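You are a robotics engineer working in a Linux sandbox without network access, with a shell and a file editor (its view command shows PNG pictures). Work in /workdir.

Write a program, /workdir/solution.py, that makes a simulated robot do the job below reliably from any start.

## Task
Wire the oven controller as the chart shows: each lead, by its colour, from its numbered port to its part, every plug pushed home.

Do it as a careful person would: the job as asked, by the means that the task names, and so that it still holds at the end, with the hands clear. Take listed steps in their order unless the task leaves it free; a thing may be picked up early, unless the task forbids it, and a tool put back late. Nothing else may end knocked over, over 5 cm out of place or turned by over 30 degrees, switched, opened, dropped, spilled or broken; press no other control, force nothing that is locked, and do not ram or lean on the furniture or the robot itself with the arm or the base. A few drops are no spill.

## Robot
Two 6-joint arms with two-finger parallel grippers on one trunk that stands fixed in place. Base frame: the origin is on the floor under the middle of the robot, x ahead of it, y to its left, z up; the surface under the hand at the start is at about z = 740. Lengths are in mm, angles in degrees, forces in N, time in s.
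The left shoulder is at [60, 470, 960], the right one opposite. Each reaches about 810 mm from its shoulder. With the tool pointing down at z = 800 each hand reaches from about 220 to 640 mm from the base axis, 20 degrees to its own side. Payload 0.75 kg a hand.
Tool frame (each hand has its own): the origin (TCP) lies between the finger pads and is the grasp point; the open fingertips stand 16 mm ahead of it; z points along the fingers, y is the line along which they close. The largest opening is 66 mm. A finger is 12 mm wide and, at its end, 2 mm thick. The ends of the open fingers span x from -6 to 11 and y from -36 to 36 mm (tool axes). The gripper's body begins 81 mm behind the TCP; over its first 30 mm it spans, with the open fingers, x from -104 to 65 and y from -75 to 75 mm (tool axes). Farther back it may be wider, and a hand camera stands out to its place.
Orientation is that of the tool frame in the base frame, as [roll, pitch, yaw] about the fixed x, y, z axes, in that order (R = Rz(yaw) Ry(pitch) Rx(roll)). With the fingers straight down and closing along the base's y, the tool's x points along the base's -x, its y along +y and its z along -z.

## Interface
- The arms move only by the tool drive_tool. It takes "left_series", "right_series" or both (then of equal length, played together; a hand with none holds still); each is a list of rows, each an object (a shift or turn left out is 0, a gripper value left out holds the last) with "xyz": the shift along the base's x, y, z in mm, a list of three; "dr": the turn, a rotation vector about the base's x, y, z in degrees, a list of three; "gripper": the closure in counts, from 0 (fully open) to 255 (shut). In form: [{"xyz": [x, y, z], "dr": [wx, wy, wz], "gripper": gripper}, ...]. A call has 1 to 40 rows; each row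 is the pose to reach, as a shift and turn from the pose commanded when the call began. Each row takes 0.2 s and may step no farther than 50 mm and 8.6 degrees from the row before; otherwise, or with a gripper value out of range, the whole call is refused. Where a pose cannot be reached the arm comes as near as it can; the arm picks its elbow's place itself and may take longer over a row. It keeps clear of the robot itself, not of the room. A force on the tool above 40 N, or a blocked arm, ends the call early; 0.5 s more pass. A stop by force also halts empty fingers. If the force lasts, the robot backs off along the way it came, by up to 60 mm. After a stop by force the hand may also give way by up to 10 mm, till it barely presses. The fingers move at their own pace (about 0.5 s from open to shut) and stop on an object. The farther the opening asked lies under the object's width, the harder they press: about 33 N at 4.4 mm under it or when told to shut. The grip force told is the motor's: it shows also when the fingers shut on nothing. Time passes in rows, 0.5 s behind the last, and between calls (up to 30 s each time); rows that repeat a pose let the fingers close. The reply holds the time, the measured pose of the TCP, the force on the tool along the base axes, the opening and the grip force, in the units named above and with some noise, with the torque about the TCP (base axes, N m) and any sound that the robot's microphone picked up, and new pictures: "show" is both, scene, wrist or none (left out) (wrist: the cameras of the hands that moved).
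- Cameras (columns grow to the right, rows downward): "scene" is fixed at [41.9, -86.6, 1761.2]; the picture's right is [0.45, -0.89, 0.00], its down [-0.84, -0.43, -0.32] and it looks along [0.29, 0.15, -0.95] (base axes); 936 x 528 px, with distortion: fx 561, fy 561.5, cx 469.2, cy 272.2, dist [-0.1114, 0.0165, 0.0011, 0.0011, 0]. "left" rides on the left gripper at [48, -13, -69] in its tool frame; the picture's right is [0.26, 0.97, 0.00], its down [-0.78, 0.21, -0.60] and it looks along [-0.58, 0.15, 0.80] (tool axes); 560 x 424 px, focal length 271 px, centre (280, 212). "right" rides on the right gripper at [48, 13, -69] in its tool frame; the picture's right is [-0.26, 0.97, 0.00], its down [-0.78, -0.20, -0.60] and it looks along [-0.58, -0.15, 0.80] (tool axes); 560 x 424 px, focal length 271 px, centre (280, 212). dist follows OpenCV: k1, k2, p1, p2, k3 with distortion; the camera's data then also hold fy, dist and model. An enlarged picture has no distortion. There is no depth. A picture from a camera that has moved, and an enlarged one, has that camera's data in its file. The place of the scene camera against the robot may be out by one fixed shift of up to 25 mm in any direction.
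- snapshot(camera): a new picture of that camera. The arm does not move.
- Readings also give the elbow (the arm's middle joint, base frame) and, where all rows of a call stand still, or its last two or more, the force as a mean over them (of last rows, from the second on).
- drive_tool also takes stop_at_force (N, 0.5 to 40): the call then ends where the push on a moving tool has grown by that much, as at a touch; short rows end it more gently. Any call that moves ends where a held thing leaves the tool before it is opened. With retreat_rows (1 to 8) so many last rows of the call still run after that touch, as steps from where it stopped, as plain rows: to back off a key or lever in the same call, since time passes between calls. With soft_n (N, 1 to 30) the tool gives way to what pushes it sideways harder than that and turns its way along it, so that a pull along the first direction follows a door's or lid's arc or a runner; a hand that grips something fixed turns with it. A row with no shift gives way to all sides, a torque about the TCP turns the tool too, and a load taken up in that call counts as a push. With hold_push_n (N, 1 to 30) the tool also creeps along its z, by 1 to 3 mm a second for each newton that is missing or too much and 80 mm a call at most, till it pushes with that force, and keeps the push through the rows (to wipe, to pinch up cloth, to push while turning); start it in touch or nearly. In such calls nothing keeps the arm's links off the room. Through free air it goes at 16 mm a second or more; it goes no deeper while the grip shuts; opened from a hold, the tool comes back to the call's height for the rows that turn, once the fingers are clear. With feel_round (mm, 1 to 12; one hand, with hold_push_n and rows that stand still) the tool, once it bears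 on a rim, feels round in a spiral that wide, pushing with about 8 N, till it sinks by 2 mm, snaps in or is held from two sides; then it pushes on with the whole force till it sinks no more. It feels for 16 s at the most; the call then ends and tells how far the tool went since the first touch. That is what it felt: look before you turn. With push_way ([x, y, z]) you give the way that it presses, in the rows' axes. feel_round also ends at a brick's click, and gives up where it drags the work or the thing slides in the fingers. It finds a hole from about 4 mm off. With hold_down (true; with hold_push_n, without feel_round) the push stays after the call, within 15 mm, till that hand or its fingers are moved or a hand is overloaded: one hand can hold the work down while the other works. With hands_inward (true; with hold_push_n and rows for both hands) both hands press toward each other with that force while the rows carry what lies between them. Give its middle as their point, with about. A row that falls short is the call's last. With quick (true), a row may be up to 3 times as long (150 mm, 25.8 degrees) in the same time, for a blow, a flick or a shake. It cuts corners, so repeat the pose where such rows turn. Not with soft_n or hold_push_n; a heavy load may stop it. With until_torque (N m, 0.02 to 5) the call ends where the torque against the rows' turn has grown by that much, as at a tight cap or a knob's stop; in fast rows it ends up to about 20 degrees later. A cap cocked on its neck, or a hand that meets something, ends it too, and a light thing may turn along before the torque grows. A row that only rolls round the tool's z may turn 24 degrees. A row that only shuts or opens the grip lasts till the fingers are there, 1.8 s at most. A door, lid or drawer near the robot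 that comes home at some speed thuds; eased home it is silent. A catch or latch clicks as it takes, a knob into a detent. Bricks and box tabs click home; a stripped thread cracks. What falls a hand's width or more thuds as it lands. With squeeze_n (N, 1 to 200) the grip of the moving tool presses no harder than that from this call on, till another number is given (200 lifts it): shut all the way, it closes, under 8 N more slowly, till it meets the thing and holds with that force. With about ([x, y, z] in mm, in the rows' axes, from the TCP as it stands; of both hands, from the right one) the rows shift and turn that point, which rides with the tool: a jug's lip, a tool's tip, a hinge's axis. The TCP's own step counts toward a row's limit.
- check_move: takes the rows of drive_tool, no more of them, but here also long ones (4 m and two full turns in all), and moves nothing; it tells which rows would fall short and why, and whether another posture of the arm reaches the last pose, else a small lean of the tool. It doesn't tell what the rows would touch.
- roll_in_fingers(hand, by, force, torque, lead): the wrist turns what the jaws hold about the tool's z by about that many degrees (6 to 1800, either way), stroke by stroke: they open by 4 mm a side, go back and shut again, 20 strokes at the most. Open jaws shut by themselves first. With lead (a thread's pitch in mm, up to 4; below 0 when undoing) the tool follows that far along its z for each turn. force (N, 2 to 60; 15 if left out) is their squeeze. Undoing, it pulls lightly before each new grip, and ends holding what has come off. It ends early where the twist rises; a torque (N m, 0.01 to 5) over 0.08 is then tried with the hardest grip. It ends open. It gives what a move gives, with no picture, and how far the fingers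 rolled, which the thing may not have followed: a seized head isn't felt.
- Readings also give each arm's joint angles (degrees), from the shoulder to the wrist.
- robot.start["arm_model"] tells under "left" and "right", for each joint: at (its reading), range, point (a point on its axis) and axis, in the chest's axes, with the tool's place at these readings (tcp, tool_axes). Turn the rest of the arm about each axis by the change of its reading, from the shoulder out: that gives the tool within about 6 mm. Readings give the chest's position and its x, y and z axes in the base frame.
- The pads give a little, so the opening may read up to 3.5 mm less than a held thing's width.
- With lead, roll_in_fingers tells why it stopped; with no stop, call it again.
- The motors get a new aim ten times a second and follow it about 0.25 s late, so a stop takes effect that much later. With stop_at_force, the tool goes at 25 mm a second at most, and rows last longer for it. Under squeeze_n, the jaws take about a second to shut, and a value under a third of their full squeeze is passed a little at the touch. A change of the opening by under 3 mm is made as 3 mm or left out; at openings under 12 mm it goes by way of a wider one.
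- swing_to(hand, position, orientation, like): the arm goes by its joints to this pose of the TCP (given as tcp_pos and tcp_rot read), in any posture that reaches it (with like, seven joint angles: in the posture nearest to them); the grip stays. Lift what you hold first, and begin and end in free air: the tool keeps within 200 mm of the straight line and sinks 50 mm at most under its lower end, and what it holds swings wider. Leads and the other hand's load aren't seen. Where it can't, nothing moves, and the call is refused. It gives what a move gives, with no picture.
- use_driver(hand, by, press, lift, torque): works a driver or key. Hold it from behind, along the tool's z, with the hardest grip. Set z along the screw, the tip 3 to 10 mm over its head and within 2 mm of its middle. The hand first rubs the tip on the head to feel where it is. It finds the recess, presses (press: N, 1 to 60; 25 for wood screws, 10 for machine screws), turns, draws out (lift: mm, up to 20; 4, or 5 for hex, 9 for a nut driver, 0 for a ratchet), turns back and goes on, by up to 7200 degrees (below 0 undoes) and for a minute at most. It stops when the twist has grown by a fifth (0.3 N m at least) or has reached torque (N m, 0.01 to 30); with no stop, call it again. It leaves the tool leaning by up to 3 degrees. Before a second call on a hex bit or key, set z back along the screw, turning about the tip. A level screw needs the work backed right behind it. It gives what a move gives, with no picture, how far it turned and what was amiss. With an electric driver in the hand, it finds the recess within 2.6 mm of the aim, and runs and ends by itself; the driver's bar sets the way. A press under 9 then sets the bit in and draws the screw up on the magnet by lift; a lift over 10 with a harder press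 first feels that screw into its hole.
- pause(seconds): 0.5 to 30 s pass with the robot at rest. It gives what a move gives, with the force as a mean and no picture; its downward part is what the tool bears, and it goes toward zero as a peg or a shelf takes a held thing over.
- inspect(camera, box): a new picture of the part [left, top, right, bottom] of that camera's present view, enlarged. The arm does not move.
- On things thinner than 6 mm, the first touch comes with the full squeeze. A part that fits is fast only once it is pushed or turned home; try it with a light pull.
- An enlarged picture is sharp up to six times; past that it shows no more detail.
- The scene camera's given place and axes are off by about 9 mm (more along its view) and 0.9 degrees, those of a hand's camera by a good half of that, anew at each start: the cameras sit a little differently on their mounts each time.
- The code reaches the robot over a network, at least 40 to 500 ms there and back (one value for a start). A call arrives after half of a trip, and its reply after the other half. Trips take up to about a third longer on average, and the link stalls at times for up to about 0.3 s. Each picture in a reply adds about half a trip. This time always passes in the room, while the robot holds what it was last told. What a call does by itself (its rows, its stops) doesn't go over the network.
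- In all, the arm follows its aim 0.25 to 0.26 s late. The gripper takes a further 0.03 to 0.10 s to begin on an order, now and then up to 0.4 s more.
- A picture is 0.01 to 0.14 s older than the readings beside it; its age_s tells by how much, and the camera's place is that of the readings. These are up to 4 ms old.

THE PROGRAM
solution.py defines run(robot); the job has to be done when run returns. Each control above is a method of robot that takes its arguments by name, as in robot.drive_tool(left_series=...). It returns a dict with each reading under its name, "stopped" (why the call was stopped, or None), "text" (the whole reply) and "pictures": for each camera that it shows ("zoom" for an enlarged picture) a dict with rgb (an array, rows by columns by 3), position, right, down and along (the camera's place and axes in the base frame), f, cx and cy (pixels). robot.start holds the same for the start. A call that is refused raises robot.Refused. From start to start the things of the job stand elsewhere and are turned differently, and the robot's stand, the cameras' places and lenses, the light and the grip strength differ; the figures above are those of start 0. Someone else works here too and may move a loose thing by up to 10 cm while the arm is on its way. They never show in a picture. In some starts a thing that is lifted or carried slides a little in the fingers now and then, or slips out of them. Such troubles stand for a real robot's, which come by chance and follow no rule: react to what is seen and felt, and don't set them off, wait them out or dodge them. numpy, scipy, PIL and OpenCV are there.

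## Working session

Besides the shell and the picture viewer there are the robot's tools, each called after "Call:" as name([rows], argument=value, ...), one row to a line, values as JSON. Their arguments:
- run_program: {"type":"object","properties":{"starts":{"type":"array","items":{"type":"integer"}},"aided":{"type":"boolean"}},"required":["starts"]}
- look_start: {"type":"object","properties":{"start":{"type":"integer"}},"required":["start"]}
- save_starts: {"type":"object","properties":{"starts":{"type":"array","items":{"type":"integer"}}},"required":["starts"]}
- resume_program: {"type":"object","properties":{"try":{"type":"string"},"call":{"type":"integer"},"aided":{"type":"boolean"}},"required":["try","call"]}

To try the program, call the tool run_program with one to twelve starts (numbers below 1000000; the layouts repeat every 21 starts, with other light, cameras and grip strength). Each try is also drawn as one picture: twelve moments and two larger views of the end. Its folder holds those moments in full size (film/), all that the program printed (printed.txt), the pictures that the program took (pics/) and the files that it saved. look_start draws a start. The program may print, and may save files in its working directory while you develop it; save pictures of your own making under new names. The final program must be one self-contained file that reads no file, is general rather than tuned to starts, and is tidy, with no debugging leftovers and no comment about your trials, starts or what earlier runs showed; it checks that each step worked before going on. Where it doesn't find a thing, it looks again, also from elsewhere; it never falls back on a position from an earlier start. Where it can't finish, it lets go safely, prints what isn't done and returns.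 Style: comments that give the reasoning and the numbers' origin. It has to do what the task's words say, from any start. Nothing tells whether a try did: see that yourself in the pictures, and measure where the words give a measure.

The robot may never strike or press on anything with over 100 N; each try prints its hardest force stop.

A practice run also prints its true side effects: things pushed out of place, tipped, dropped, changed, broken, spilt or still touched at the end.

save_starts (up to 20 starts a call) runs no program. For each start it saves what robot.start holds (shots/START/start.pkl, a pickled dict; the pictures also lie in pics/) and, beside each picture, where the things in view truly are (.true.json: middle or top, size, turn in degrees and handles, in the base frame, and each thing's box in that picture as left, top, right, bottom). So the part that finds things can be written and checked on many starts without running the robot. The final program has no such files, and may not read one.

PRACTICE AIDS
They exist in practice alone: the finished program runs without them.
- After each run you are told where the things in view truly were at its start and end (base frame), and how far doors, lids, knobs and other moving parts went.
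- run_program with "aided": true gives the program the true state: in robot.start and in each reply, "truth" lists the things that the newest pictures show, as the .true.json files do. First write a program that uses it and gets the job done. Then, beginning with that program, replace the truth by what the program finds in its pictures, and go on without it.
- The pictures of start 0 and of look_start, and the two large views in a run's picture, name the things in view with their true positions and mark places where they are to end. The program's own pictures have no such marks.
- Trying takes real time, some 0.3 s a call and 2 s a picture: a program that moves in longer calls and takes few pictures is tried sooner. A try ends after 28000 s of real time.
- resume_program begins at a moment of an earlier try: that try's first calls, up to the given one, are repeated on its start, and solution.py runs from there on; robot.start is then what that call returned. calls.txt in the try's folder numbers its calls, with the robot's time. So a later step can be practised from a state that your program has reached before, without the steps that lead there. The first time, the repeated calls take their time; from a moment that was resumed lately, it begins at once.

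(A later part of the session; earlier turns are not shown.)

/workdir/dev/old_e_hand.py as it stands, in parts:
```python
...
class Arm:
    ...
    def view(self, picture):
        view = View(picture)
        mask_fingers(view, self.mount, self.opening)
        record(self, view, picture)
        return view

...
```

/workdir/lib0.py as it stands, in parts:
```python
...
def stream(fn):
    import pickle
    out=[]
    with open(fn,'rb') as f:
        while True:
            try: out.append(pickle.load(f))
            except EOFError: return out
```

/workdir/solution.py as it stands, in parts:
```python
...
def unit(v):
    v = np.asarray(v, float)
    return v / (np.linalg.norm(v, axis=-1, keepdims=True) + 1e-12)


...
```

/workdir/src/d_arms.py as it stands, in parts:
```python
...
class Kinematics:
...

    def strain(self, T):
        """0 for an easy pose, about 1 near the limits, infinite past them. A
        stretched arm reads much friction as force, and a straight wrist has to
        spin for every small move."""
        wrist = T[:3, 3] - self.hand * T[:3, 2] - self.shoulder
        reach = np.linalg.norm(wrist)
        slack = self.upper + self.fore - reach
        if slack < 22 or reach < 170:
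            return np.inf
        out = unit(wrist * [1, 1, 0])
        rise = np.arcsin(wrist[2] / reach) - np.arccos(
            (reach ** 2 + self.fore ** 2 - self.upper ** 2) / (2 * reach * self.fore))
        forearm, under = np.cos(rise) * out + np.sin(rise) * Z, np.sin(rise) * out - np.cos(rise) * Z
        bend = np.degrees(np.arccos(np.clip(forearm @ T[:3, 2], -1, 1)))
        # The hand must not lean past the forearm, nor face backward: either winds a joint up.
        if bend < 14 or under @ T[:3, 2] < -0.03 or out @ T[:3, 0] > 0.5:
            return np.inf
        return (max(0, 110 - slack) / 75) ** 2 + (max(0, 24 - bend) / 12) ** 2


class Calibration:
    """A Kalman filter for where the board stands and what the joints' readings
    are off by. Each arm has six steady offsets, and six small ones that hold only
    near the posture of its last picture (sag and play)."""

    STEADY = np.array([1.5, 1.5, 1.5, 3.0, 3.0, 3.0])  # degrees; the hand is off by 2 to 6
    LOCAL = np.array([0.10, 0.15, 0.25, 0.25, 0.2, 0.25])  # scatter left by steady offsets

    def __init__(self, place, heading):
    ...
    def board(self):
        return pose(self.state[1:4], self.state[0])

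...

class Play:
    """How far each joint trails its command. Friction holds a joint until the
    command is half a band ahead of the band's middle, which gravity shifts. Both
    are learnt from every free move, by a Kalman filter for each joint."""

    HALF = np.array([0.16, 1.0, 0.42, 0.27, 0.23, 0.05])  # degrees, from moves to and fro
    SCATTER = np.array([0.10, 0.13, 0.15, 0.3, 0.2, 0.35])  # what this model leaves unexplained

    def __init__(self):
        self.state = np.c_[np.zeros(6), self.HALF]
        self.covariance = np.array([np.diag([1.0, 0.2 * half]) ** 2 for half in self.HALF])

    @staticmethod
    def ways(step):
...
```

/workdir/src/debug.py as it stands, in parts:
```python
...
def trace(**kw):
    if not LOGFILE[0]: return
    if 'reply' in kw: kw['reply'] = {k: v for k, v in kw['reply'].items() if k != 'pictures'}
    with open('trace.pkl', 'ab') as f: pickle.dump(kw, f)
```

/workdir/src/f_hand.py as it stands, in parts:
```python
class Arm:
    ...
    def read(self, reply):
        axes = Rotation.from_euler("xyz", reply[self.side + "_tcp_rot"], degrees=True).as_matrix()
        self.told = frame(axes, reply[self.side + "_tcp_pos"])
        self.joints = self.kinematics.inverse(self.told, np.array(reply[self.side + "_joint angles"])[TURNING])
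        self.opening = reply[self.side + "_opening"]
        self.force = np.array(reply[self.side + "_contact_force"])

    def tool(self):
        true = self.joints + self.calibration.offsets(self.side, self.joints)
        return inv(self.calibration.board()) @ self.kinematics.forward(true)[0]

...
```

```bash
cd /workdir && cat src/e_seeing.py src/f_hand.py
```

```text
# ---------------------------------------------------------------- finding things


def board_score(view, camera):
    """A score for many changes of the camera's pose: how well the board's colours then fit."""
    points, expected = board_patches(camera[:3, 3])
    tones = view.tones()

    def score(changes):
        uv = view.pixels_for(camera, changes, points)
        return (view.shows(uv) * (likeness(sample(tones, uv), expected) - 0.4)).sum(1)
    return score


def find_board(view, seed):
    """The board's place and heading in the base frame, roughly, from the scene camera.
    The search spreads over what the arms can reach of a table at z = 740."""
    guess = pose((520, 0, 740))
    camera = inv(guess) @ view.told
    score = board_score(view, camera)

    def fitness(places):
        rotvec = np.outer(-places[:, 2], Z)
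        eyes = np.einsum("nij,nj->ni", turn(rotvec), camera[:3, 3] - places * [1, 1, 0])
        return score(np.c_[rotvec, eyes - camera[:3, 3]]) - places[:, 2] ** 2

    best, _ = search(fitness, np.array([70, 130, 3.0]), [(1, 4000), (0.3, 1000), (0.1, 500), (0.03, 300)], seed)
    return guess[:3, 3] + best * [1, 1, 0], best[2]


def find_mount(view, nominal, opening):
    """Where a hand camera really sits, from the fingers' edges; None if they do not show well."""
    model = finger_outline(opening)
    brightness = np.log(view.rgb.mean(2) + 20)

    def contrast(shifts):
        outside, inside = (sample(brightness, view.pixels_for(nominal, np.c_[0 * shifts, shifts], points))
                           for points in (model[0] + model[2], model[0] - model[2]))
        return np.clip(outside - inside, -0.5, 0.5).sum(1)

    spread = np.array([0.3, 0.3, 0.3, 4.5, 4.5, 4.5])  # a good half of the scene camera's error
    shift, _ = search(contrast, spread[3:], [(1, 2500), (0.35, 800), (0.12, 400)])
    fit = Fit([view], lambda eye: model, lambda x: nudge(nominal, x), np.diag(spread ** 2),
              (4, 3, 2, 2), np.r_[0, 0, 0, shift])
    log('mount', fit.x, fit.found, fit.share)
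    return nudge(nominal, fit.x) if fit.share > 0.7 else None


def fit_plug(view, camera, colour, guess, spread, reaches):
    """A plug's pose near guess and its Fit. spread is for x, y, z, heading and pitch."""
    def place(x):
        return guess @ pose(x[:3], x[3], x[4])
    fit = Fit([view], lambda eye: plug_outline(eye, colour), lambda x: inv(place(x)) @ camera,
              np.diag(np.square(spread)), reaches)
    return place(fit.x), fit


def find_held(view, mount, opening, colour, expected):
    """The held plug's pose in the tool's frame, or None. Between flat pads it can
    only slide and pitch. The pin is left out: it mirrors what is behind it."""
    def outline(eye, held):
        model = plug_outline(eye, colour, pin=False)
        return model[:, clear_of_fingers(carry(held, model[0]), mount[:3, 3], opening)]

    camera = inv(expected) @ mount
    points, _, outward, steps = outline(camera[:3, 3], expected)
    soft = cv2.GaussianBlur(view.rgb, (0, 0), 3)

    def contrast(slips):
        rotvec = np.outer(slips[:, 2], Y)
        eyes = np.einsum("nij,nj->ni", turn(rotvec), camera[:3, 3] - slips[:, [0, 0, 1]] * [1, 0, 1])
        changes = np.c_[rotvec, eyes - camera[:3, 3]]
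        outside, inside = (sample(soft, view.pixels_for(camera, changes, points + way * outward))
                           for way in (0.6, -0.6))
        return np.tanh(((outside - inside) * steps).sum(2) / 20).sum(1) - 0.3 * ((slips / spread) ** 2).sum(1)

    spread = np.array([4.0, 2.5, 8.0])
    (x, z, pitch), _ = search(contrast, spread, [(1, 3000), (0.25, 800), (0.08, 400)])
    rough = expected @ pose((x, 0, z), pitch=pitch)

    def place(x):
        return rough @ pose(x[:3], x[3], x[4])
    fit = Fit([view], lambda eye: outline(eye, rough), lambda x: inv(place(x)) @ mount,
              np.diag(np.square([1.5, 0.4, 1.5, 0.6, 3])), np.array([2.5, 1.5, 1, 0.8]) * view.f / 271)
    log('held', np.array([x, z, pitch]), fit.x, fit.found, fit.share)
    return place(fit.x) if fit.found >= 22 else None


class TopView:
    """The table in front of the board as if seen from straight above, a pixel to
    the mm, at the height of a lying plug's axis. Rows run along x, columns along y."""

    CORNER, SHAPE = np.array([-330.0, -600.0]), (330, 1160)
    GRID = np.dstack([*(np.indices(SHAPE) + CORNER[:, None, None]), np.full(SHAPE, BARREL_RADIUS)])

    def __init__(self, view, camera):
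        self.view, self.camera = view, camera
        uv = np.clip(view.pixels(camera, self.GRID), -9, 9999)
        sight = self.GRID - camera[:3, 3]
        # Beyond 1.6 mm a pixel, or seen flatter than 30 degrees, a barrel is too vague.
        self.seen = view.shows(uv) & (np.linalg.norm(sight, axis=2) < min(1.6 * view.f, 2 * camera[2, 3]))
        tones = sample(view.tones(), uv) * self.seen[..., None]
        filled = np.where(self.seen, tones[..., 0], np.median(tones[..., 0][self.seen]) if self.seen.any() else 0)
        surround = cv2.medianBlur(np.uint8(np.clip(filled * 80 + 160, 0, 255)), 61) / 80 - 2
        self.colours = {c: shares * self.seen for c, shares in colour_maps(tones, surround).items()}
        self.dark = np.float32(np.clip(2.5 * (surround - filled) - 0.5, 0, 1))

    @classmethod
    def at(cls, image, places, points):
        """A map's values at points (x, y) of a thing, for each of its places (x, y, heading)."""
        points, places = np.asarray(points, float), np.atleast_2d(places)
        turned = np.exp(1j * np.radians(places[:, 2:])) * (points[:, 0] + 1j * points[:, 1])
        rows, columns = places[:, :1] + turned.real, places[:, 1:2] + turned.imag
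        return sample(image, np.stack([columns - cls.CORNER[1], rows - cls.CORNER[0]], -1))

    def plug_score(self, colour, places):
        """Colour on the barrel, none beside it or on the pin, a dark sleeve, then the cord."""
        def mean(image, xs, ys):
            return self.at(image, places, [(x, y) for x in xs for y in ys]).mean(1)
        shares = self.colours[colour]
        return (mean(shares, (-11, -6, 0, 6, 11), (-4.5, 0, 4.5)) - mean(shares, (-10, 0, 10), (-11, 11))
                - 0.5 * mean(shares, (20, 24, 28), (-3, 3)) + 0.2 * mean(shares, (-29, -32), (-1, 1))
                + 0.5 * mean(self.dark * (1 - shares), (-22, -20, -18), (-1, 1)))

    def plugs(self):
        """The lying plugs, as pairs of colour and pose."""
        found = []
        for colour, shares in self.colours.items():
            # A barrel fills a square of 9 mm, a cord of 4 mm does not.
            solid = np.uint8(cv2.blur(shares, (9, 9)) > 0.7)
            count, _, sizes, middles = cv2.connectedComponentsWithStats(solid)
            for k in sorted(range(1, count), key=lambda k: -sizes[k, cv2.CC_STAT_AREA])[:6]:
                start = np.r_[middles[k, ::-1] + self.CORNER, 0]
                best, score = search(lambda x: self.plug_score(colour, start + x), np.array([5, 5, 120.0]),
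                                     [(1, 1500), (0.15, 300), (0.04, 150)])
                x, y, heading = start + best
                guess = pose((x, y, BARREL_RADIUS), heading)
                whole = self.at(np.float32(self.seen), start + best, [(x, y) for x in (-25, 22) for y in (-7, 7)])
                if score < 0.9 or whole.min() < 0.5 or any(apart(guess, other) < 12 for _, other in found):
                    continue
                plug, fit = fit_plug(self.view, self.camera, colour, guess, (2, 2, 0.7, 6, 2), (4, 3, 2, 2))
                log('  blob', colour, np.array([x, y, wrapped(heading)]), score, fit.x, fit.found, fit.share)
                # A plug that is plugged in would seem to lie with its pin inside the board.
                if fit.found >= 35 and fit.share > 0.5 and carry(plug, PIN_TIP * X)[0] < 6:
                    found.append((colour, pose(np.r_[plug[:2, 3], BARREL_RADIUS], heading_of(plug))))
        return found


class Arm:
    """One arm with its hand and camera. Poses are in the board's frame and true,
    that is, with the calibration's offsets taken in."""

    STIFFNESS = np.array([2.3, 1.9, 4.0, 1.3, 2.0, 1.3])  # N m a degree, from pushing on a box
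    TRAVEL_Z = 120.0  # here the rail and the housing pass over the tallest knob

    def __init__(self, robot, side):
        self.robot, self.side, self.calibration = robot, side, None
        chest = frame(np.transpose(robot.start["chest axes"]), robot.start["chest position"])
        self.kinematics = Kinematics(robot.start["arm_model"][side], chest)
        self.play = Play()
        self.read(robot.start)
        self.aim = self.told  # the pose last commanded, from which the rows count
        self.nominal = self.mount = inv(self.told) @ View(robot.start["pictures"][side]).told

    def read(self, reply):
        axes = Rotation.from_euler("xyz", reply[self.side + "_tcp_rot"], degrees=True).as_matrix()
        self.told = frame(axes, reply[self.side + "_tcp_pos"])
        self.joints = self.kinematics.inverse(self.told, np.array(reply[self.side + "_joint angles"])[TURNING])
        self.opening = reply[self.side + "_opening"]
        self.force = np.array(reply[self.side + "_contact_force"])

    def tool(self):
        true = self.joints + self.calibration.offsets(self.side, self.joints)
        return inv(self.calibration.board()) @ self.kinematics.forward(true)[0]

    def camera(self):
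        return self.tool() @ self.mount

    def joints_for(self, goal, near):
        true = self.kinematics.inverse(self.calibration.board() @ goal, near)
        return true - self.calibration.offsets(self.side, near)

    def strain(self, goal):
        return self.kinematics.strain(self.calibration.board() @ goal)

    def picture(self, box=None):
        if box is None:
            reply = self.robot.snapshot(camera=self.side)
        else:
            reply = self.robot.inspect(camera=self.side, box=box)
        self.read(reply)
        view = View(reply["pictures"]["zoom" if box else self.side])
        mask_fingers(view, self.mount, self.opening)
        record(self, view, reply["pictures"]["zoom" if box else self.side])
        return view

    def locate(self, view, wired):
        """Improves the calibration with what the picture shows of the board."""
        camera, slopes, prior = self.calibration.predict(self)
        start, reaches = None, (5, 3, 2, 2)
        if np.sqrt(np.trace(prior[:3, :3])) > 1.0:  # degrees; too vague to go for the nearest edges
            root, score = np.linalg.cholesky(prior), board_score(view, camera)
            best, _ = search(lambda z: score(z @ root.T) - 0.5 * (z ** 2).sum(1), np.ones(6),
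                             [(1, 2000), (0.4, 800), (0.2, 400), (0.1, 300), (0.05, 300)])
            start, reaches = root @ best, (8, 6, 4, 3, 2, 2)
        empty = [name for name in SOCKETS if name not in wired]
        fit = Fit([view], lambda eye: board_outline(eye, empty), lambda x: nudge(camera, x), prior, reaches, start)
        good = fit.found >= 20 and fit.share > 0.5 if start is None else fit.found >= 100 and fit.share > 0.7
        log('locate', self.side, fit.x, fit.found, fit.share, good)
        if good:
            self.calibration.update(slopes, prior, fit)
        return good

    def send(self, aims, opening=None):
        """Drives through commanded poses. Gives the reply; its "stopped" tells of an early end."""
        steps = []
        for before, aim in zip([self.aim] + aims, aims):
            change = gap(aim, before)
            count = int(max(np.linalg.norm(change[3:]) / 48, np.linalg.norm(change[:3]) / 8.3)) + 1
            steps += [nudge(before, change * k / count) for k in range(1, count + 1)]
        grip = {} if opening is None else {"gripper": int(round(255 * (1 - opening / WIDEST)))}
        for first in range(0, len(steps), 40):
            changes = [gap(step, self.aim) for step in steps[first:first + 40]]
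            rows = [{"xyz": change[3:].tolist(), "dr": change[:3].tolist(), **grip} for change in changes]
            reply = self.robot.drive_tool(**{self.side + "_series": rows})
            self.read(reply)
            self.aim = nudge(self.aim, changes[-1])
            log('send', self.side, len(rows), self.tool()[:3, 3], 'q', self.joints.round(), 'lag', self.kinematics.inverse(self.aim, self.joints) - self.joints, 'F', self.force, self.opening, reply['stopped'] or '', *[l for l in reply['text'].split('\n') if 'heard' in l])
            if reply["stopped"]:
                self.aim = self.told  # a stop makes the measured pose the commanded one
                self.play.doubt()
                break
        return reply

    def go(self, *goals, pace=35.0, push=None, opening=None):
        """Straight lines through the goals, pace mm a row, each joint commanded
        ahead by its play. With push (N) the hand is in touch with something and
        also leans into the board with that force: each joint then gets the extra
        command that its share of the load bends out of it, so the hand stays in line."""
        here, joints, aims = self.tool(), self.joints, []
        first = joints
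        for goal in goals:
            change = gap(goal, here)
            count = int(max(np.linalg.norm(change[3:]) / pace, np.linalg.norm(change[:3]) / 6)) + 1
            for k in range(1, count + 1):
                before, joints = joints, self.joints_for(nudge(here, change * k / count), joints)
                ways = Play.ways((joints - before) * count)
                lead = self.play.lead(ways)
                if push:
                    levers = np.degrees(self.kinematics.forward(joints)[1][3:].T) / 1000
                    lead += push * levers @ self.calibration.board()[:3, 0] / self.STIFFNESS
                aims.append(self.kinematics.forward(joints + lead)[0])
            here = goal
        reply = self.send(aims + aims[-1:], opening)
        if push is None and not reply["stopped"]:
            lags = self.kinematics.inverse(self.aim, self.joints) - self.joints
            self.play.learn(ways, lags, np.linalg.norm(joints - first))
        return reply

    def settle(self, goal, within):
        for _ in range(3):
            self.go(goal)
            if apart(goal, self.tool()) < within:
                break

    def travel(self, goal, **options):
        """Up, across and down to goal."""
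        ends = self.tool(), goal
        way = [shifted(T, (self.TRAVEL_Z - T[2, 3]) * Z) for T in ends if T[2, 3] < self.TRAVEL_Z - 10]
        return self.go(*way, goal, **options)

    def open_to(self, opening):
        return self.send([self.aim] * 2, opening)
```

```bash
cd /workdir && cat dev/old_e_hand.py | sed -n 95,190p; cat dev/common.py dev/x4.py dev/t19.py lib0.py mont.py; ls runs; ls runs/009*
```

```text
            count = int(max(np.linalg.norm(step[3:]) / 48, np.linalg.norm(step[:3]) / 8.3)) + 1
            for k in range(1, count + 1):
                change = gap(nudge(before, step * k / count), self.aim)
                rows.append({"xyz": change[3:].tolist(), "dr": change[:3].tolist()})
        if "gripper" in options:
            for row in rows:
                row["gripper"] = options["gripper"]
            del options["gripper"]
        reply = self.cell.robot.drive_tool(**{self.side + "_series": rows}, **options)
        self.aim = aims[-1]
        self.cell.read(reply)
        if reply["stopped"]:
            self.aim = self.told.copy()
        lag = self.kinematics.inverse(self.aim, self.joints) - self.joints
        trace(side=self.side, reply=reply, rows=rows, aim=self.aim, joints=self.joints, lag=lag, tool=self.tool(), tag=getattr(self,'tag',''), options=options)
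        log('send', self.side, len(rows), self.tool()[:3, 3], 'q', self.joints, 'lag', lag, 'F', self.force, self.opening, reply['stopped'])
        return reply

    def go(self, goal, step=30.0, rest=1, force=None, **options):
        here = self.tool()
        change = gap(goal, here)
        count = int(max(1, np.ceil(np.linalg.norm(change[3:]) / step), np.ceil(np.linalg.norm(change[:3]) / 5)))
        joints, aims, start = self.joints, [], self.joints
        for k in range(1, count + 1):
            before, joints = joints, self.joints_for(nudge(here, change * k / count), joints)
            ways = Play.ways((joints - before) * count)
            lead = self.play.lead(ways)
            if force is not None:
                slopes = self.kinematics.forward(joints)[1]
                lead = lead + np.degrees(slopes[3:].T @ (self.cell.calibration.board()[:3, :3] @ force)) / 1000 / STIFFNESS
            aims.append(self.kinematics.forward(joints + lead)[0])
        reply = self.send(aims + aims[-1:] * rest, **options)
        if force is None:
            self.play.learn(ways, self.kinematics.inverse(self.aim, joints) - self.joints, np.linalg.norm(joints - start))
        log('  miss', gap(self.tool(), goal))
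        return reply


STIFFNESS = np.array([2.3, 1.9, 4.0, 1.3, 2.0, 1.3])


def matcher(view, camera):
    """A score for many changes of the camera's pose at once: how well the board's colours then fit."""
    points, expected = board_patches(camera[:3, 3])
    tones = view.tones()

    def score(changes):
        seen = (points - (camera[:3, 3] + changes[:, 3:])[:, None]) @ (turn(changes[:, :3]) @ camera[:3, :3])
        uv = np.clip(view.project(seen), -9, 9999)
        return (view.shows(uv) * (likeness(sample(tones, uv), expected) - 0.4)).sum(1)
    return score


def find_board(view):
    """The board's pose in the base frame from the scene camera."""
    guess = pose((520, 0, 740))
    camera = inv(guess) @ view.told
    score = matcher(view, camera)

    def changes(places):
        rotvec = np.c_[0 * places[:, :2], -places[:, 2]]
        eye = np.einsum("nij,nj->ni", turn(rotvec), camera[:3, 3] - np.c_[places[:, :2], 0 * places[:, 0]])
        return np.c_[rotvec, eye - camera[:3, 3]]
    best, value = search(lambda places: score(changes(places)) - places[:, 2] ** 2, np.array([70, 130, 3.0]),
                         [(1, 4000), (0.3, 1000), (0.1, 500), (0.03, 300)])
    return guess[:3, 3] + [best[0], best[1], 0], best[2], value


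class Cell:
    def __init__(self, robot):
        self.robot = robot
        self.empty = list(SOCKETS)
        place, heading, value = find_board(View(robot.start["pictures"]["scene"]))
        log('board', place, heading, value)
        self.calibration = Calibration(place, heading)
        self.arms = {side: Arm(self, side) for side in ("left", "right")}
        for side, arm in self.arms.items():
            arm.fit_mount(View(robot.start["pictures"][side]))
            arm.locate([arm.view(robot.start["pictures"][side])])

    def read(self, reply):
        for arm in self.arms.values():
            arm.read(reply)


GRIP = hand_pose((0,0,0)) @ pose((-3.1, 0, -11.4))
def settle(arm, goal, tol=0.7, n=4, **kw):
    for k in range(n):
        arm.go(goal, **kw)
        if np.linalg.norm(gap(goal, arm.tool())[3:]) < tol: break
def plugs(cell, reply):
    B = inv(cell.calibration.board())
    return [(t['name'].split()[0], carry(B, t['centre']), t['yaw']+90, t['tilt']) for t in reply['truth'] if 'plug' in t['name']]
def behind_fingers(points, eye, opening):
    sight = points[:, None] + np.linspace(0.02, 0.6, 40)[:, None] * (eye - points)[:, None]
    x, y, up = sight[..., 0], np.abs(sight[..., 1]) - opening / 2, TIP_Z - sight[..., 2]
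    inside = ((up > 0) & (x > TIP_FRONT + up * FRONT_EDGE[0] - .5) & (x < TIP_BACK + up * BACK_EDGE[0] + .5) & (y > up * FRONT_EDGE[1] - .3) & (y < TIP_THICK + up * BACK_EDGE[1]))
    return inside.any(1)
def in_hand(arm, col):
    v = arm.snapshot([180,100,392,260]); v.free[:] = 1
    place=lambda x: inv(GRIP) @ pose(x[:3],x[3],x[4])
    def outline(eye):
        m=plug_outline(eye,col); return m[:,~behind_fingers(carry(inv(GRIP),m[0]),arm.mount[:3,3],arm.opening)]
    fit=Fit([v],outline,lambda x: inv(place(x))@arm.mount,np.diag([3,.5,2,.7,3])**2,np.array([8,5,3,2,1.5,1])*v.f/271)
    log('in hand', fit.x, fit.found, fit.share)
    return place(fit.x)
def pick(cell, arm, col, P):
    settle(arm, shifted(P,(0,0,45)) @ GRIP, 2, gripper=120)
    v = arm.snapshot(); arm.locate([v]); cam = arm.camera()
    place = lambda x: P @ pose(x[:3], x[3], x[4])
    fit = Fit([v], lambda eye: plug_outline(eye, col), lambda x: inv(place(x)) @ cam, np.diag([4,4,1.5,5,3.])**2, (10,7,5,3,2,2))
    log('plug', fit.x, fit.found, fit.share)
    P = place(fit.x*[1,1,0,1,0])
    settle(arm, shifted(P,(0,0,14)) @ GRIP, 1.5, n=2)
    arm.go(shifted(P,(0,0,0.5)) @ GRIP)
    arm.send([arm.aim]*5, gripper=255)
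    log('at grasp', gap(arm.tool() @ inv(GRIP), P))
    arm.go(shifted(P,(0,0,50)) @ GRIP)
def run(robot):
    cell = Cell(robot); arm = cell.arms['right']
    for p,l in (((-160,-150,150),10),((-130,-330,110),25)):
        arm.go(hand_pose(p,0,l)); arm.locate([arm.snapshot()])
    col,c,hd,_ = [p for p in plugs(cell, robot.start) if p[0]=='green'][0]
    P = pose(c, hd) @ pose((-9.5,0,0)); P[2,3] = 7
    pick(cell, arm, col, P)
    H = in_hand(arm, col)
    at = lambda x, dy=0, dz=0: pose((x-PIN_TIP, -300+dy, 40+dz)) @ inv(H)
    tip = lambda: carry(arm.tool() @ H, [PIN_TIP,0,0])
    settle(arm, at(-25), 2); arm.go(at(-12)); arm.locate([arm.snapshot()])
    arm.go(at(-7)); arm.go(at(-2))
    f = 0
    for k in range(30):
        x = tip()[0]
        r = arm.go(at(x+2.5), force=np.array([f,0,0.]))
        log('PUSH', f, tip(), pitch_of(arm.tool() @ H), arm.force, [l for l in r['text'].split('\n') if 'heard' in l or 'sound' in l or 'click' in l], [p[1] for p in plugs(cell, r) if p[0]==col and p[1][2]>20])
        if tip()[0] - x < 1: f += 2.5
        if k % 4 == 3: in_hand(arm, col)
        if arm.force[0] < -35 or r['stopped']: break
    in_hand(arm, col)
    arm.go(arm.tool(), force=np.zeros(3)); arm.send([arm.aim]*4, gripper=120); arm.snapshot(); arm.snapshot([180,100,392,260])
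    arm.go(shifted(arm.tool(), (-25,0,50))); arm.snapshot()
    arm.go(hand_pose((-30,-240,70),0,10)); arm.snapshot()
import pickle,time,sys
exec(open('solution.py').read()); LOGFILE[0]=None
L=[]; log=lambda *a:L.append(a)
D=pickle.load(open('tmp/startviews.pkl','rb')); E=[];miss=0;t=time.time()
for d in D:
    v=View(d['picture']); mask_fingers(v,d['mount'],d['opening']); L.clear(); top=TopView(v,d['camera']); F=top.plugs()
    for col,P in F:
        e=[gap(P,Q) for c,Q in d['plugs'] if c==col]; e=min(e,key=lambda e:np.linalg.norm(e[3:5])) if e else np.full(6,99)
        if np.linalg.norm(e[3:5])>12 or abs(e[2])>12: print('false',d['n'],d['side'],col,P[:2,3],e, [l for l in L if l[1]==col])
        else: E.append(e)
    for col,Q in d['plugs']:
        if TopView.at(np.float32(top.seen),np.r_[Q[:2,3],heading_of(Q)],[(x,y) for x in (-30,0,30) for y in (-14,14)]).min()>.9 and not any(c==col and np.linalg.norm(P[:2,3]-Q[:2,3])<12 for c,P in F):
            print('missed',d['n'],d['side'],col,Q[:2,3],[l for l in L if l[1]==col])
print(len(E),np.mean(E,0),np.std(E,0),(time.time()-t)/len(D))
import numpy as np, cv2, pickle
from scipy.spatial.transform import Rotation as Rot

def rpy(r): return Rot.from_euler('xyz', r, degrees=True).as_matrix()
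def tool_R(yaw=0., lean=0.):
    # fingers down, leaning forward by lean, heading yaw
    return Rot.from_euler('z', yaw, degrees=True).as_matrix() @ Rot.from_euler('y', -lean, degrees=True).as_matrix() @ np.diag([-1., 1., -1.])
class Bot:
    def __init__(s, robot):
        s.r = robot; s.last = robot.start; s.log=[]
    def pose(s, h):
        return np.array(s.last[h+'_tcp_pos'], float), rpy(s.last[h+'_tcp_rot'])
    def keep(s, rep, tag=''):
        if 'left_tcp_pos' in rep: s.last = rep
        s.log.append((tag, rep))
        return rep
    def rel(s, h, d=(0,0,0), w=(0,0,0), g=None, step=35., extra=1, **kw):
        d=np.array(d,float); w=np.array(w,float)
        n=int(max(1, np.ceil(np.linalg.norm(d)/step), np.ceil(np.linalg.norm(w)/7)))
        rows=[{'xyz':list(d*min(i,n)/n),'dr':list(w*min(i,n)/n)} for i in range(1,n+1+extra)]
        if g is not None:
            for r in rows: r['gripper']=g
        rep=s.r.drive_tool(**{h+'_series':rows}, **kw)
        s.keep(rep)
        p,R=s.pose(h)
        s.say(h,'rel',d.round(1),w.round(1),'->',p,rep[h+'_tcp_rot'],'F',rep[h+'_contact_force'],'op',rep[h+'_opening'],rep[h+'_grasp_force'],rep['stopped'],'t',rep['time_s'])
        return rep
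    def to(s, h, p, R=None, **kw):
        p0,R0=s.pose(h)
        w=np.zeros(3) if R is None else Rot.from_matrix(R@R0.T).as_rotvec(degrees=True)
        return s.rel(h, np.array(p)-p0, w, **kw)
    def save(s):
        pickle.dump(s.log, open('log.pkl','wb'))
    def say(s,*a):
        with open('log.txt','a') as f: print(*a,file=f)
def stream(fn):
    import pickle
    out=[]
    with open(fn,'rb') as f:
        while True:
            try: out.append(pickle.load(f))
            except EOFError: return out
import sys,cv2,numpy as np,os
# usage: mont.py out cols scale files...
out,cols,sc=sys.argv[1],int(sys.argv[2]),float(sys.argv[3]); fs=sys.argv[4:]
ims=[]
for f in fs:
    im=cv2.imread(f); im=cv2.resize(im,None,fx=sc,fy=sc,interpolation=cv2.INTER_CUBIC if sc>1 else cv2.INTER_AREA)
    cv2.putText(im,os.path.basename(f)[:-4],(5,15),0,.5,(0,255,255),1); ims.append(im)
H=max(i.shape[0] for i in ims);W=max(i.shape[1] for i in ims)
rows=(len(ims)+cols-1)//cols
M=np.zeros((rows*H,cols*W,3),np.uint8)
for k,i in enumerate(ims): M[k//cols*H:k//cols*H+i.shape[0],k%cols*W:k%cols*W+i.shape[1]]=i
cv2.imwrite(out,M)
002_start1
003_start0
004_start0
004_start11
004_start16
005_start0
005_start11
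005_start3
006_start11
007_start11
007_start3
008_start11
009_start11
010_start11
calls.txt
film
film.png
log.txt
pics
printed.txt
solution.py
trace.pkl
views.pkl
```

View /workdir/start0/pics/000_scene.png

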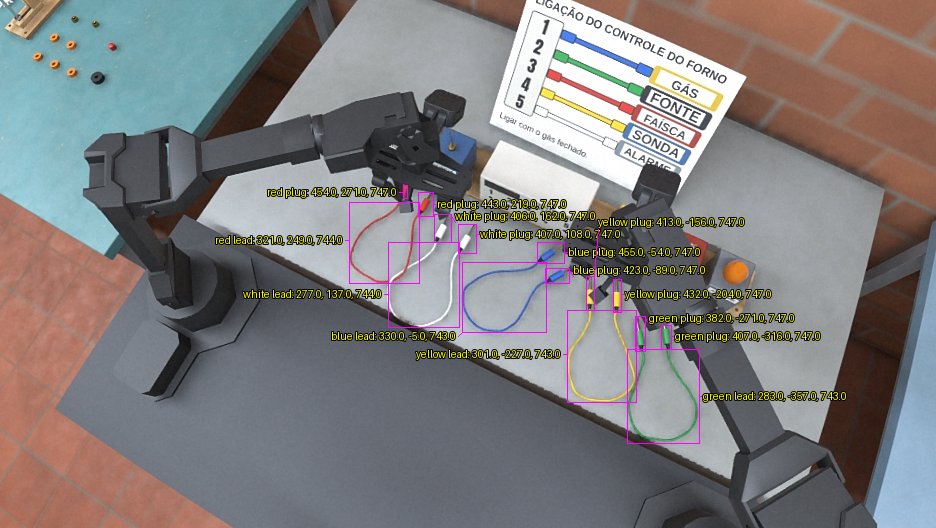

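```bash
cd /workdir && python3 - <<'E'
from lib0 import *
T=stream('runs/009_start11/trace.pkl')
for t in T:
    if 'snap' in t['reply']['text']:
        print(t['reply'].keys()); print(t['reply']['text']); print({k:v for k,v in t['reply'].items() if 'hear' in k or 'sound' in k})
import pickle
s=pickle.load(open('shots/0/start.pkl','rb')); print(s['arm_model']['left'])
E
tail -3 runs/009_start11/calls.txt; ls -l --time-style=full-iso runs/009_start11 runs/009_start11/pics | head -20; grep PUSH runs/009_start11/log.txt
```

```text
dict_keys(['stopped', 'text', 'time_s', 'left_tcp_pos', 'left_tcp_rot', 'left_contact_force', 'left_torque', 'left_opening', 'left_grasp_force', 'left_joint angles', 'left_elbow', 'right_tcp_pos', 'right_tcp_rot', 'right_contact_force', 'right_torque', 'right_opening', 'right_grasp_force', 'right_joint angles', 'right_elbow', "right joints allow a turn about the tool's z of", 'chest position', 'chest axes', 'heard', 'truth'])
time_s: 40.2
left_tcp_pos: [261.7, 126.0, 1074.2]
left_tcp_rot: [179.2, -0.4, -180.0]
left_contact_force: [-0.7, 0.2, 0.9]
left_torque: [-0.06, 0.03, -0.03]
left_opening: 65.9
left_grasp_force: 0.1
left_joint angles: [59.6, 8.4, 0.0, 76.6, 0.0, 95.8, 59.5]
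left_elbow: [112.0, 380.9, 1248.0]
right_tcp_pos: [482.0, -279.8, 790.4]
right_tcp_rot: [-177.5, 25.6, -176.9]
right_contact_force: [-33.4, -8.2, 3.1]
right_torque: [0.12, 0.08, 0.24]
right_opening: 12.5
right_grasp_force: 32.9
right_joint angles: [30.1, 27.7, 0.0, 111.6, -37.0, 23.0, 59.6]
right_elbow: [225.9, -374.0, 1198.1]
right joints allow a turn about the tool's z of: [110.0, -230.0]
chest position: [-0.3, -0.1, 959.9]
chest axes: [[1.0, 0.0, 0.0005], [0.0, 1.0, 0.0001], [-0.0005, -0.0001, 1.0]]
heard: snap
{'heard': 'snap'}
{'at': [51.27, 13.53, 0.0, 76.72, -0.01, 90.61, 51.19], 'range': [[-175.0, 175.0], [-104.0, 70.0], [0.0, 0.0], [2.0, 178.0], [-175.0, 175.0], [-105.0, 126.0], [-175.0, 175.0]], 'point': [[60.0, 470.0, -48.1], [60.0, 470.0, 0.0], [60.0, 470.0, 0.0], [140.1, 370.1, 277.7], [265.3, 214.1, 276.9], [327.8, 136.0, 276.4], [326.9, 137.3, 171.7]], 'axis': [[0.0, 0.0, -1.0], [0.7801, 0.6256, 0.0], [0.0, 0.0, 0.0], [0.7801, 0.6256, 0.0], [-0.6256, 0.7801, 0.0043], [0.7801, 0.6256, 0.0003], [0.0092, -0.0119, 0.9999]], 'slides': [False, False, False, False, False, False, False], 'tcp': [326.1, 138.4, 76.7], 'tool_axes': [[-1.0, 0.0005, 0.0084], [0.0006, 0.9999, 0.0119], [-0.0084, 0.0119, -0.9999]]}
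47 46.2 s snapshot
48 48.0 s drive_tool
49 48.1 s snapshot
runs/009_start11:
total 5612
-rw-r--r-- 1 agent agent     978 1970-01-01 00:00:00.000000000 +0000 calls.txt
drwxr-xr-x 2 agent agent    4096 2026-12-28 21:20:59.303522436 +0000 film
-rw-r--r-- 1 agent agent 1251434 1970-01-01 00:00:00.000000000 +0000 film.png
-rw-r--r-- 1 agent agent   10402 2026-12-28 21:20:54.039522185 +0000 log.txt
drwxr-xr-x 2 agent agent    4096 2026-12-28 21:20:54.019292330 +0000 pics
-rw-r--r-- 1 agent agent       0 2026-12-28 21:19:41.838210912 +0000 printed.txt
-rw-r--r-- 1 agent agent   37199 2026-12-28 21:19:41.528254341 +0000 solution.py
-rw-r--r-- 1 agent agent  173593 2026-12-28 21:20:53.327522151 +0000 trace.pkl
-rw-r--r-- 1 agent agent 4247558 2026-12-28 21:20:54.039522185 +0000 views.pkl

runs/009_start11/pics:
total 4980
-rw-r--r-- 1 agent agent    196 1970-01-01 00:00:00.000000000 +0000 000_left.json
-rw-r--r-- 1 agent agent 325446 1970-01-01 00:00:00.000000000 +0000 000_left.png
-rw-r--r-- 1 agent agent    198 1970-01-01 00:00:00.000000000 +0000 000_right.json
-rw-r--r-- 1 agent agent 286636 1970-01-01 00:00:00.000000000 +0000 000_right.png
-rw-r--r-- 1 agent agent    273 1970-01-01 00:00:00.000000000 +0000 000_scene.json
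-rw-r--r-- 1 agent agent 686773 1970-01-01 00:00:00.000000000 +0000 000_scene.png
PUSH 0 [   1.25 -299.83   39.9 ] -0.11 [-9.9 -4.3  3.5] [] [array([ -35.25, -302.08,   38.11])]
PUSH 0 [   3.91 -299.78   40.02] 0.0 [-10.   -4.6   4.1] [] [array([ -33.25, -302.09,   38.11])]
PUSH 0 [   5.88 -300.03   40.39] 0.02 [-10.9  -3.5   3.7] [] [array([ -31.25, -302.1 ,   38.11])]
PUSH 0 [   7.82 -299.94   40.33] 0.03 [-10.5  -4.9   3.5] [] [array([ -29.25, -302.11,   38.11])]
PUSH 0 [   9.99 -300.03   40.23] -0.06 [-12.5  -6.4   3.9] [] [array([ -27.25, -302.12,   38.11])]
PUSH 0 [  10.94 -299.57   39.74] -0.25 [-15.2  -6.   10.4] [] [array([ -26.25, -302.13,   38.11])]
PUSH 2.5 [  11.89 -299.24   39.34] -0.33 [-22.1  -9.1   7. ] [] [array([ -25.25, -302.13,   38.11])]
PUSH 5.0 [  15.22 -299.65   40.03] 0.07 [-18.6  -6.8   2.1] [] [array([ -22.25, -302.15,   38.11])]
PUSH 5.0 [  17.34 -299.71   39.89] -0.3 [-21.9  -6.    3.5] [] [array([ -20.25, -302.16,   38.11])]
PUSH 5.0 [  17.76 -299.64   39.81] -0.3 [-25.2  -6.7   6. ] [] [array([ -19.25, -302.17,   38.11])]
PUSH 7.5 [  20.   -299.58   40.07] -0.11 [-23.5  -3.1   8.5] [] [array([ -17.25, -302.18,   39.11])]
PUSH 7.5 [  20.21 -299.44   39.89] -0.4 [-32.4  -9.8   7.5] [] [array([ -17.25, -302.18,   39.11])]
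PUSH 10.0 [  22.59 -299.03   39.94] -0.26 [-26.4  -6.2   6.4] [] [array([ -15.25, -302.19,   39.11])]
PUSH 10.0 [  24.03 -299.18   40.14] -0.16 [-29.6  -7.2   6.1] [] [array([ -13.25, -302.2 ,   39.11])]
PUSH 10.0 [  24.83 -299.07   40.1 ] -0.06 [-28.5  -5.7   4.2] [] [array([ -13.25, -302.2 ,   39.11])]
PUSH 12.5 [  27.66 -299.1    40.37] -0.15 [-28.6  -7.9   0.7] [] [array([ -10.25, -302.22,   39.11])]
PUSH 12.5 [  30.13 -299.07   40.24] -0.13 [-33.4  -8.2   3.1] ['heard: snap'] [array([  -7.25, -302.24,   39.11])]
PUSH 12.5 [  30.04 -299.44   40.21] -0.5 [-5.2 -2.9  1.6] [] [array([  -7.25, -302.24,   39.11])]
```

```bash
cd /workdir && for d in runs/004_* runs/005_* runs/007_*; do echo $d $(stat -c %y $d/solution.py | cut -c12-19) $(stat -c %y $d/film.png | cut -c12-19) $(tail -1 $d/calls.txt); done
python3 - <<'E'
import re
p='src/d_arms.py'; s=open(p).read()
a=s.index('    def strain(self, T):'); b=s.index('class Calibration')
s=s[:a]+'''    def strain(self, T):
        """For one pose or many: 0 where it is easy, about 1 near the limits,
        infinite past them. A stretched arm reads much friction as force, and a
        straight wrist has to spin for every small move."""
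        backward, fingers = T[..., :3, 0], T[..., :3, 2]
        wrist = T[..., :3, 3] - self.hand * fingers - self.shoulder
        reach = np.linalg.norm(wrist, axis=-1)
        slack, out = self.upper + self.fore - reach, unit(wrist * [1, 1, 0])
        cosine = (reach ** 2 + self.fore ** 2 - self.upper ** 2) / (2 * reach * self.fore)
        rise = (np.arcsin(wrist[..., 2] / reach) - np.arccos(np.clip(cosine, -1, 1)))[..., None]
        forearm, under = np.cos(rise) * out + np.sin(rise) * Z, np.sin(rise) * out - np.cos(rise) * Z
        bend = np.degrees(np.arccos(np.clip((forearm * fingers).sum(-1), -1, 1)))
        # The hand must not lean past the forearm, nor face backward: either winds a joint up.
        wound = ((under * fingers).sum(-1) < -0.03) | ((out * backward).sum(-1) > 0.5)
        strain = (np.maximum(0, 110 - slack) / 75) ** 2 + (np.maximum(0, 24 - bend) / 12) ** 2
        return np.where((slack < 22) | (reach < 170) | (bend < 14) | wound, np.inf, strain)


'''+s[b:]
s=s.replace('\n\n\n\n\nclass Play','\n\n\nclass Play')
open(p,'w').write(s)
E
cat > src/debug.py <<'E'
import pickle, time, os
np.set_printoptions(suppress=True, precision=2, linewidth=250)
LOGFILE = ['log.txt']
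NOW = dict(call=0, t=0.0, truth=None)
def log(*a):
    a = [round(float(x), 2) if isinstance(x, (float, np.floating)) else x for x in a]
    if LOGFILE[0]:
        with open(LOGFILE[0], 'a') as f: print(f"[{NOW['call']} {NOW['t']:.0f}s]", *a, file=f)
    else: print(*a)
def dump(name, thing):
    if LOGFILE[0] == 'log.txt':
        with open(name, 'ab') as f: pickle.dump(thing, f)
def record(arm, view, picture):
    view.number = NOW['call']
    dump('views.pkl', dict(n=view.number, side=arm.side, mount=arm.mount, opening=arm.opening, tool=arm.tool(), board=arm.calibration.board(), joints=arm.joints))
    log('picture', arm.side, round(view.f))
def packed(reply, fn):
    out = dict(reply)
    out['pictures'] = {k: dict(p, rgb=fn(p['rgb'])) for k, p in (reply.get('pictures') or {}).items()}
    return out
def read_tape(name):
    out = []
    with open(name, 'rb') as f:
        while True:
            try: out.append(pickle.load(f))
            except EOFError: return out
class TapeEnd(BaseException): pass
class Tape:
    """Records the robot's replies; with a tape, plays its first calls back before going live."""
    def __init__(self, robot, tape=None, upto=None):
        self.robot, self.played = robot, read_tape(tape)[:None if upto is None else upto + 1] if tape else []
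        self.Refused = robot.Refused if robot else RuntimeError
        NOW['call'] = -1
        self.start = self.call('start', {})
    def call(self, name, kw):
        NOW['call'] += 1
        if NOW['call'] < len(self.played):
            was, _, reply = self.played[NOW['call']]
            if was != name: raise TapeEnd(f'call {NOW["call"]}: {name} but tape has {was}')
            reply = packed(reply, lambda b: cv2.imdecode(b, 1))
        elif self.robot is None: raise TapeEnd('end')
        else: reply = self.robot.start if name == 'start' else getattr(self.robot, name)(**kw)
        dump('tape.pkl', (name, kw, packed(reply, lambda a: cv2.imencode('.png', a)[1])))
        NOW['t'] = reply.get('time_s', NOW['t']); NOW['truth'] = reply.get('truth') or NOW['truth']
        return reply
    def __getattr__(self, name):
        return lambda **kw: self.call(name, kw)
E
cat > dev/tail.py <<'E'


plain_run = run
def run(robot):
    plain_run(Tape(robot))
E
cat > build.sh <<'E'
#!/bin/bash
# dev build: parts + debug + a tail (default dev/tail.py records a tape)
cd /workdir; cat src/a_*.py src/debug.py src/[b-z]_*.py ${@:-dev/tail.py} > solution.py; python3 -c "import ast;ast.parse(open('solution.py').read())"
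E
```

```text
runs/004_start0 20:22:17 00:00:00 45 56.1 s drive_tool
runs/004_start11 20:22:18 00:00:00 45 60.0 s drive_tool
runs/004_start16 20:22:18 00:00:00 45 57.0 s drive_tool
runs/005_start0 20:52:51 00:00:00 24 25.4 s inspect
runs/005_start11 20:52:48 00:00:00 24 27.2 s inspect
runs/005_start3 20:52:51 00:00:00 24 30.1 s inspect
runs/007_start11 21:11:29 00:00:00 36 44.7 s drive_tool
runs/007_start3 21:11:29 00:00:00 36 48.6 s drive_tool
```

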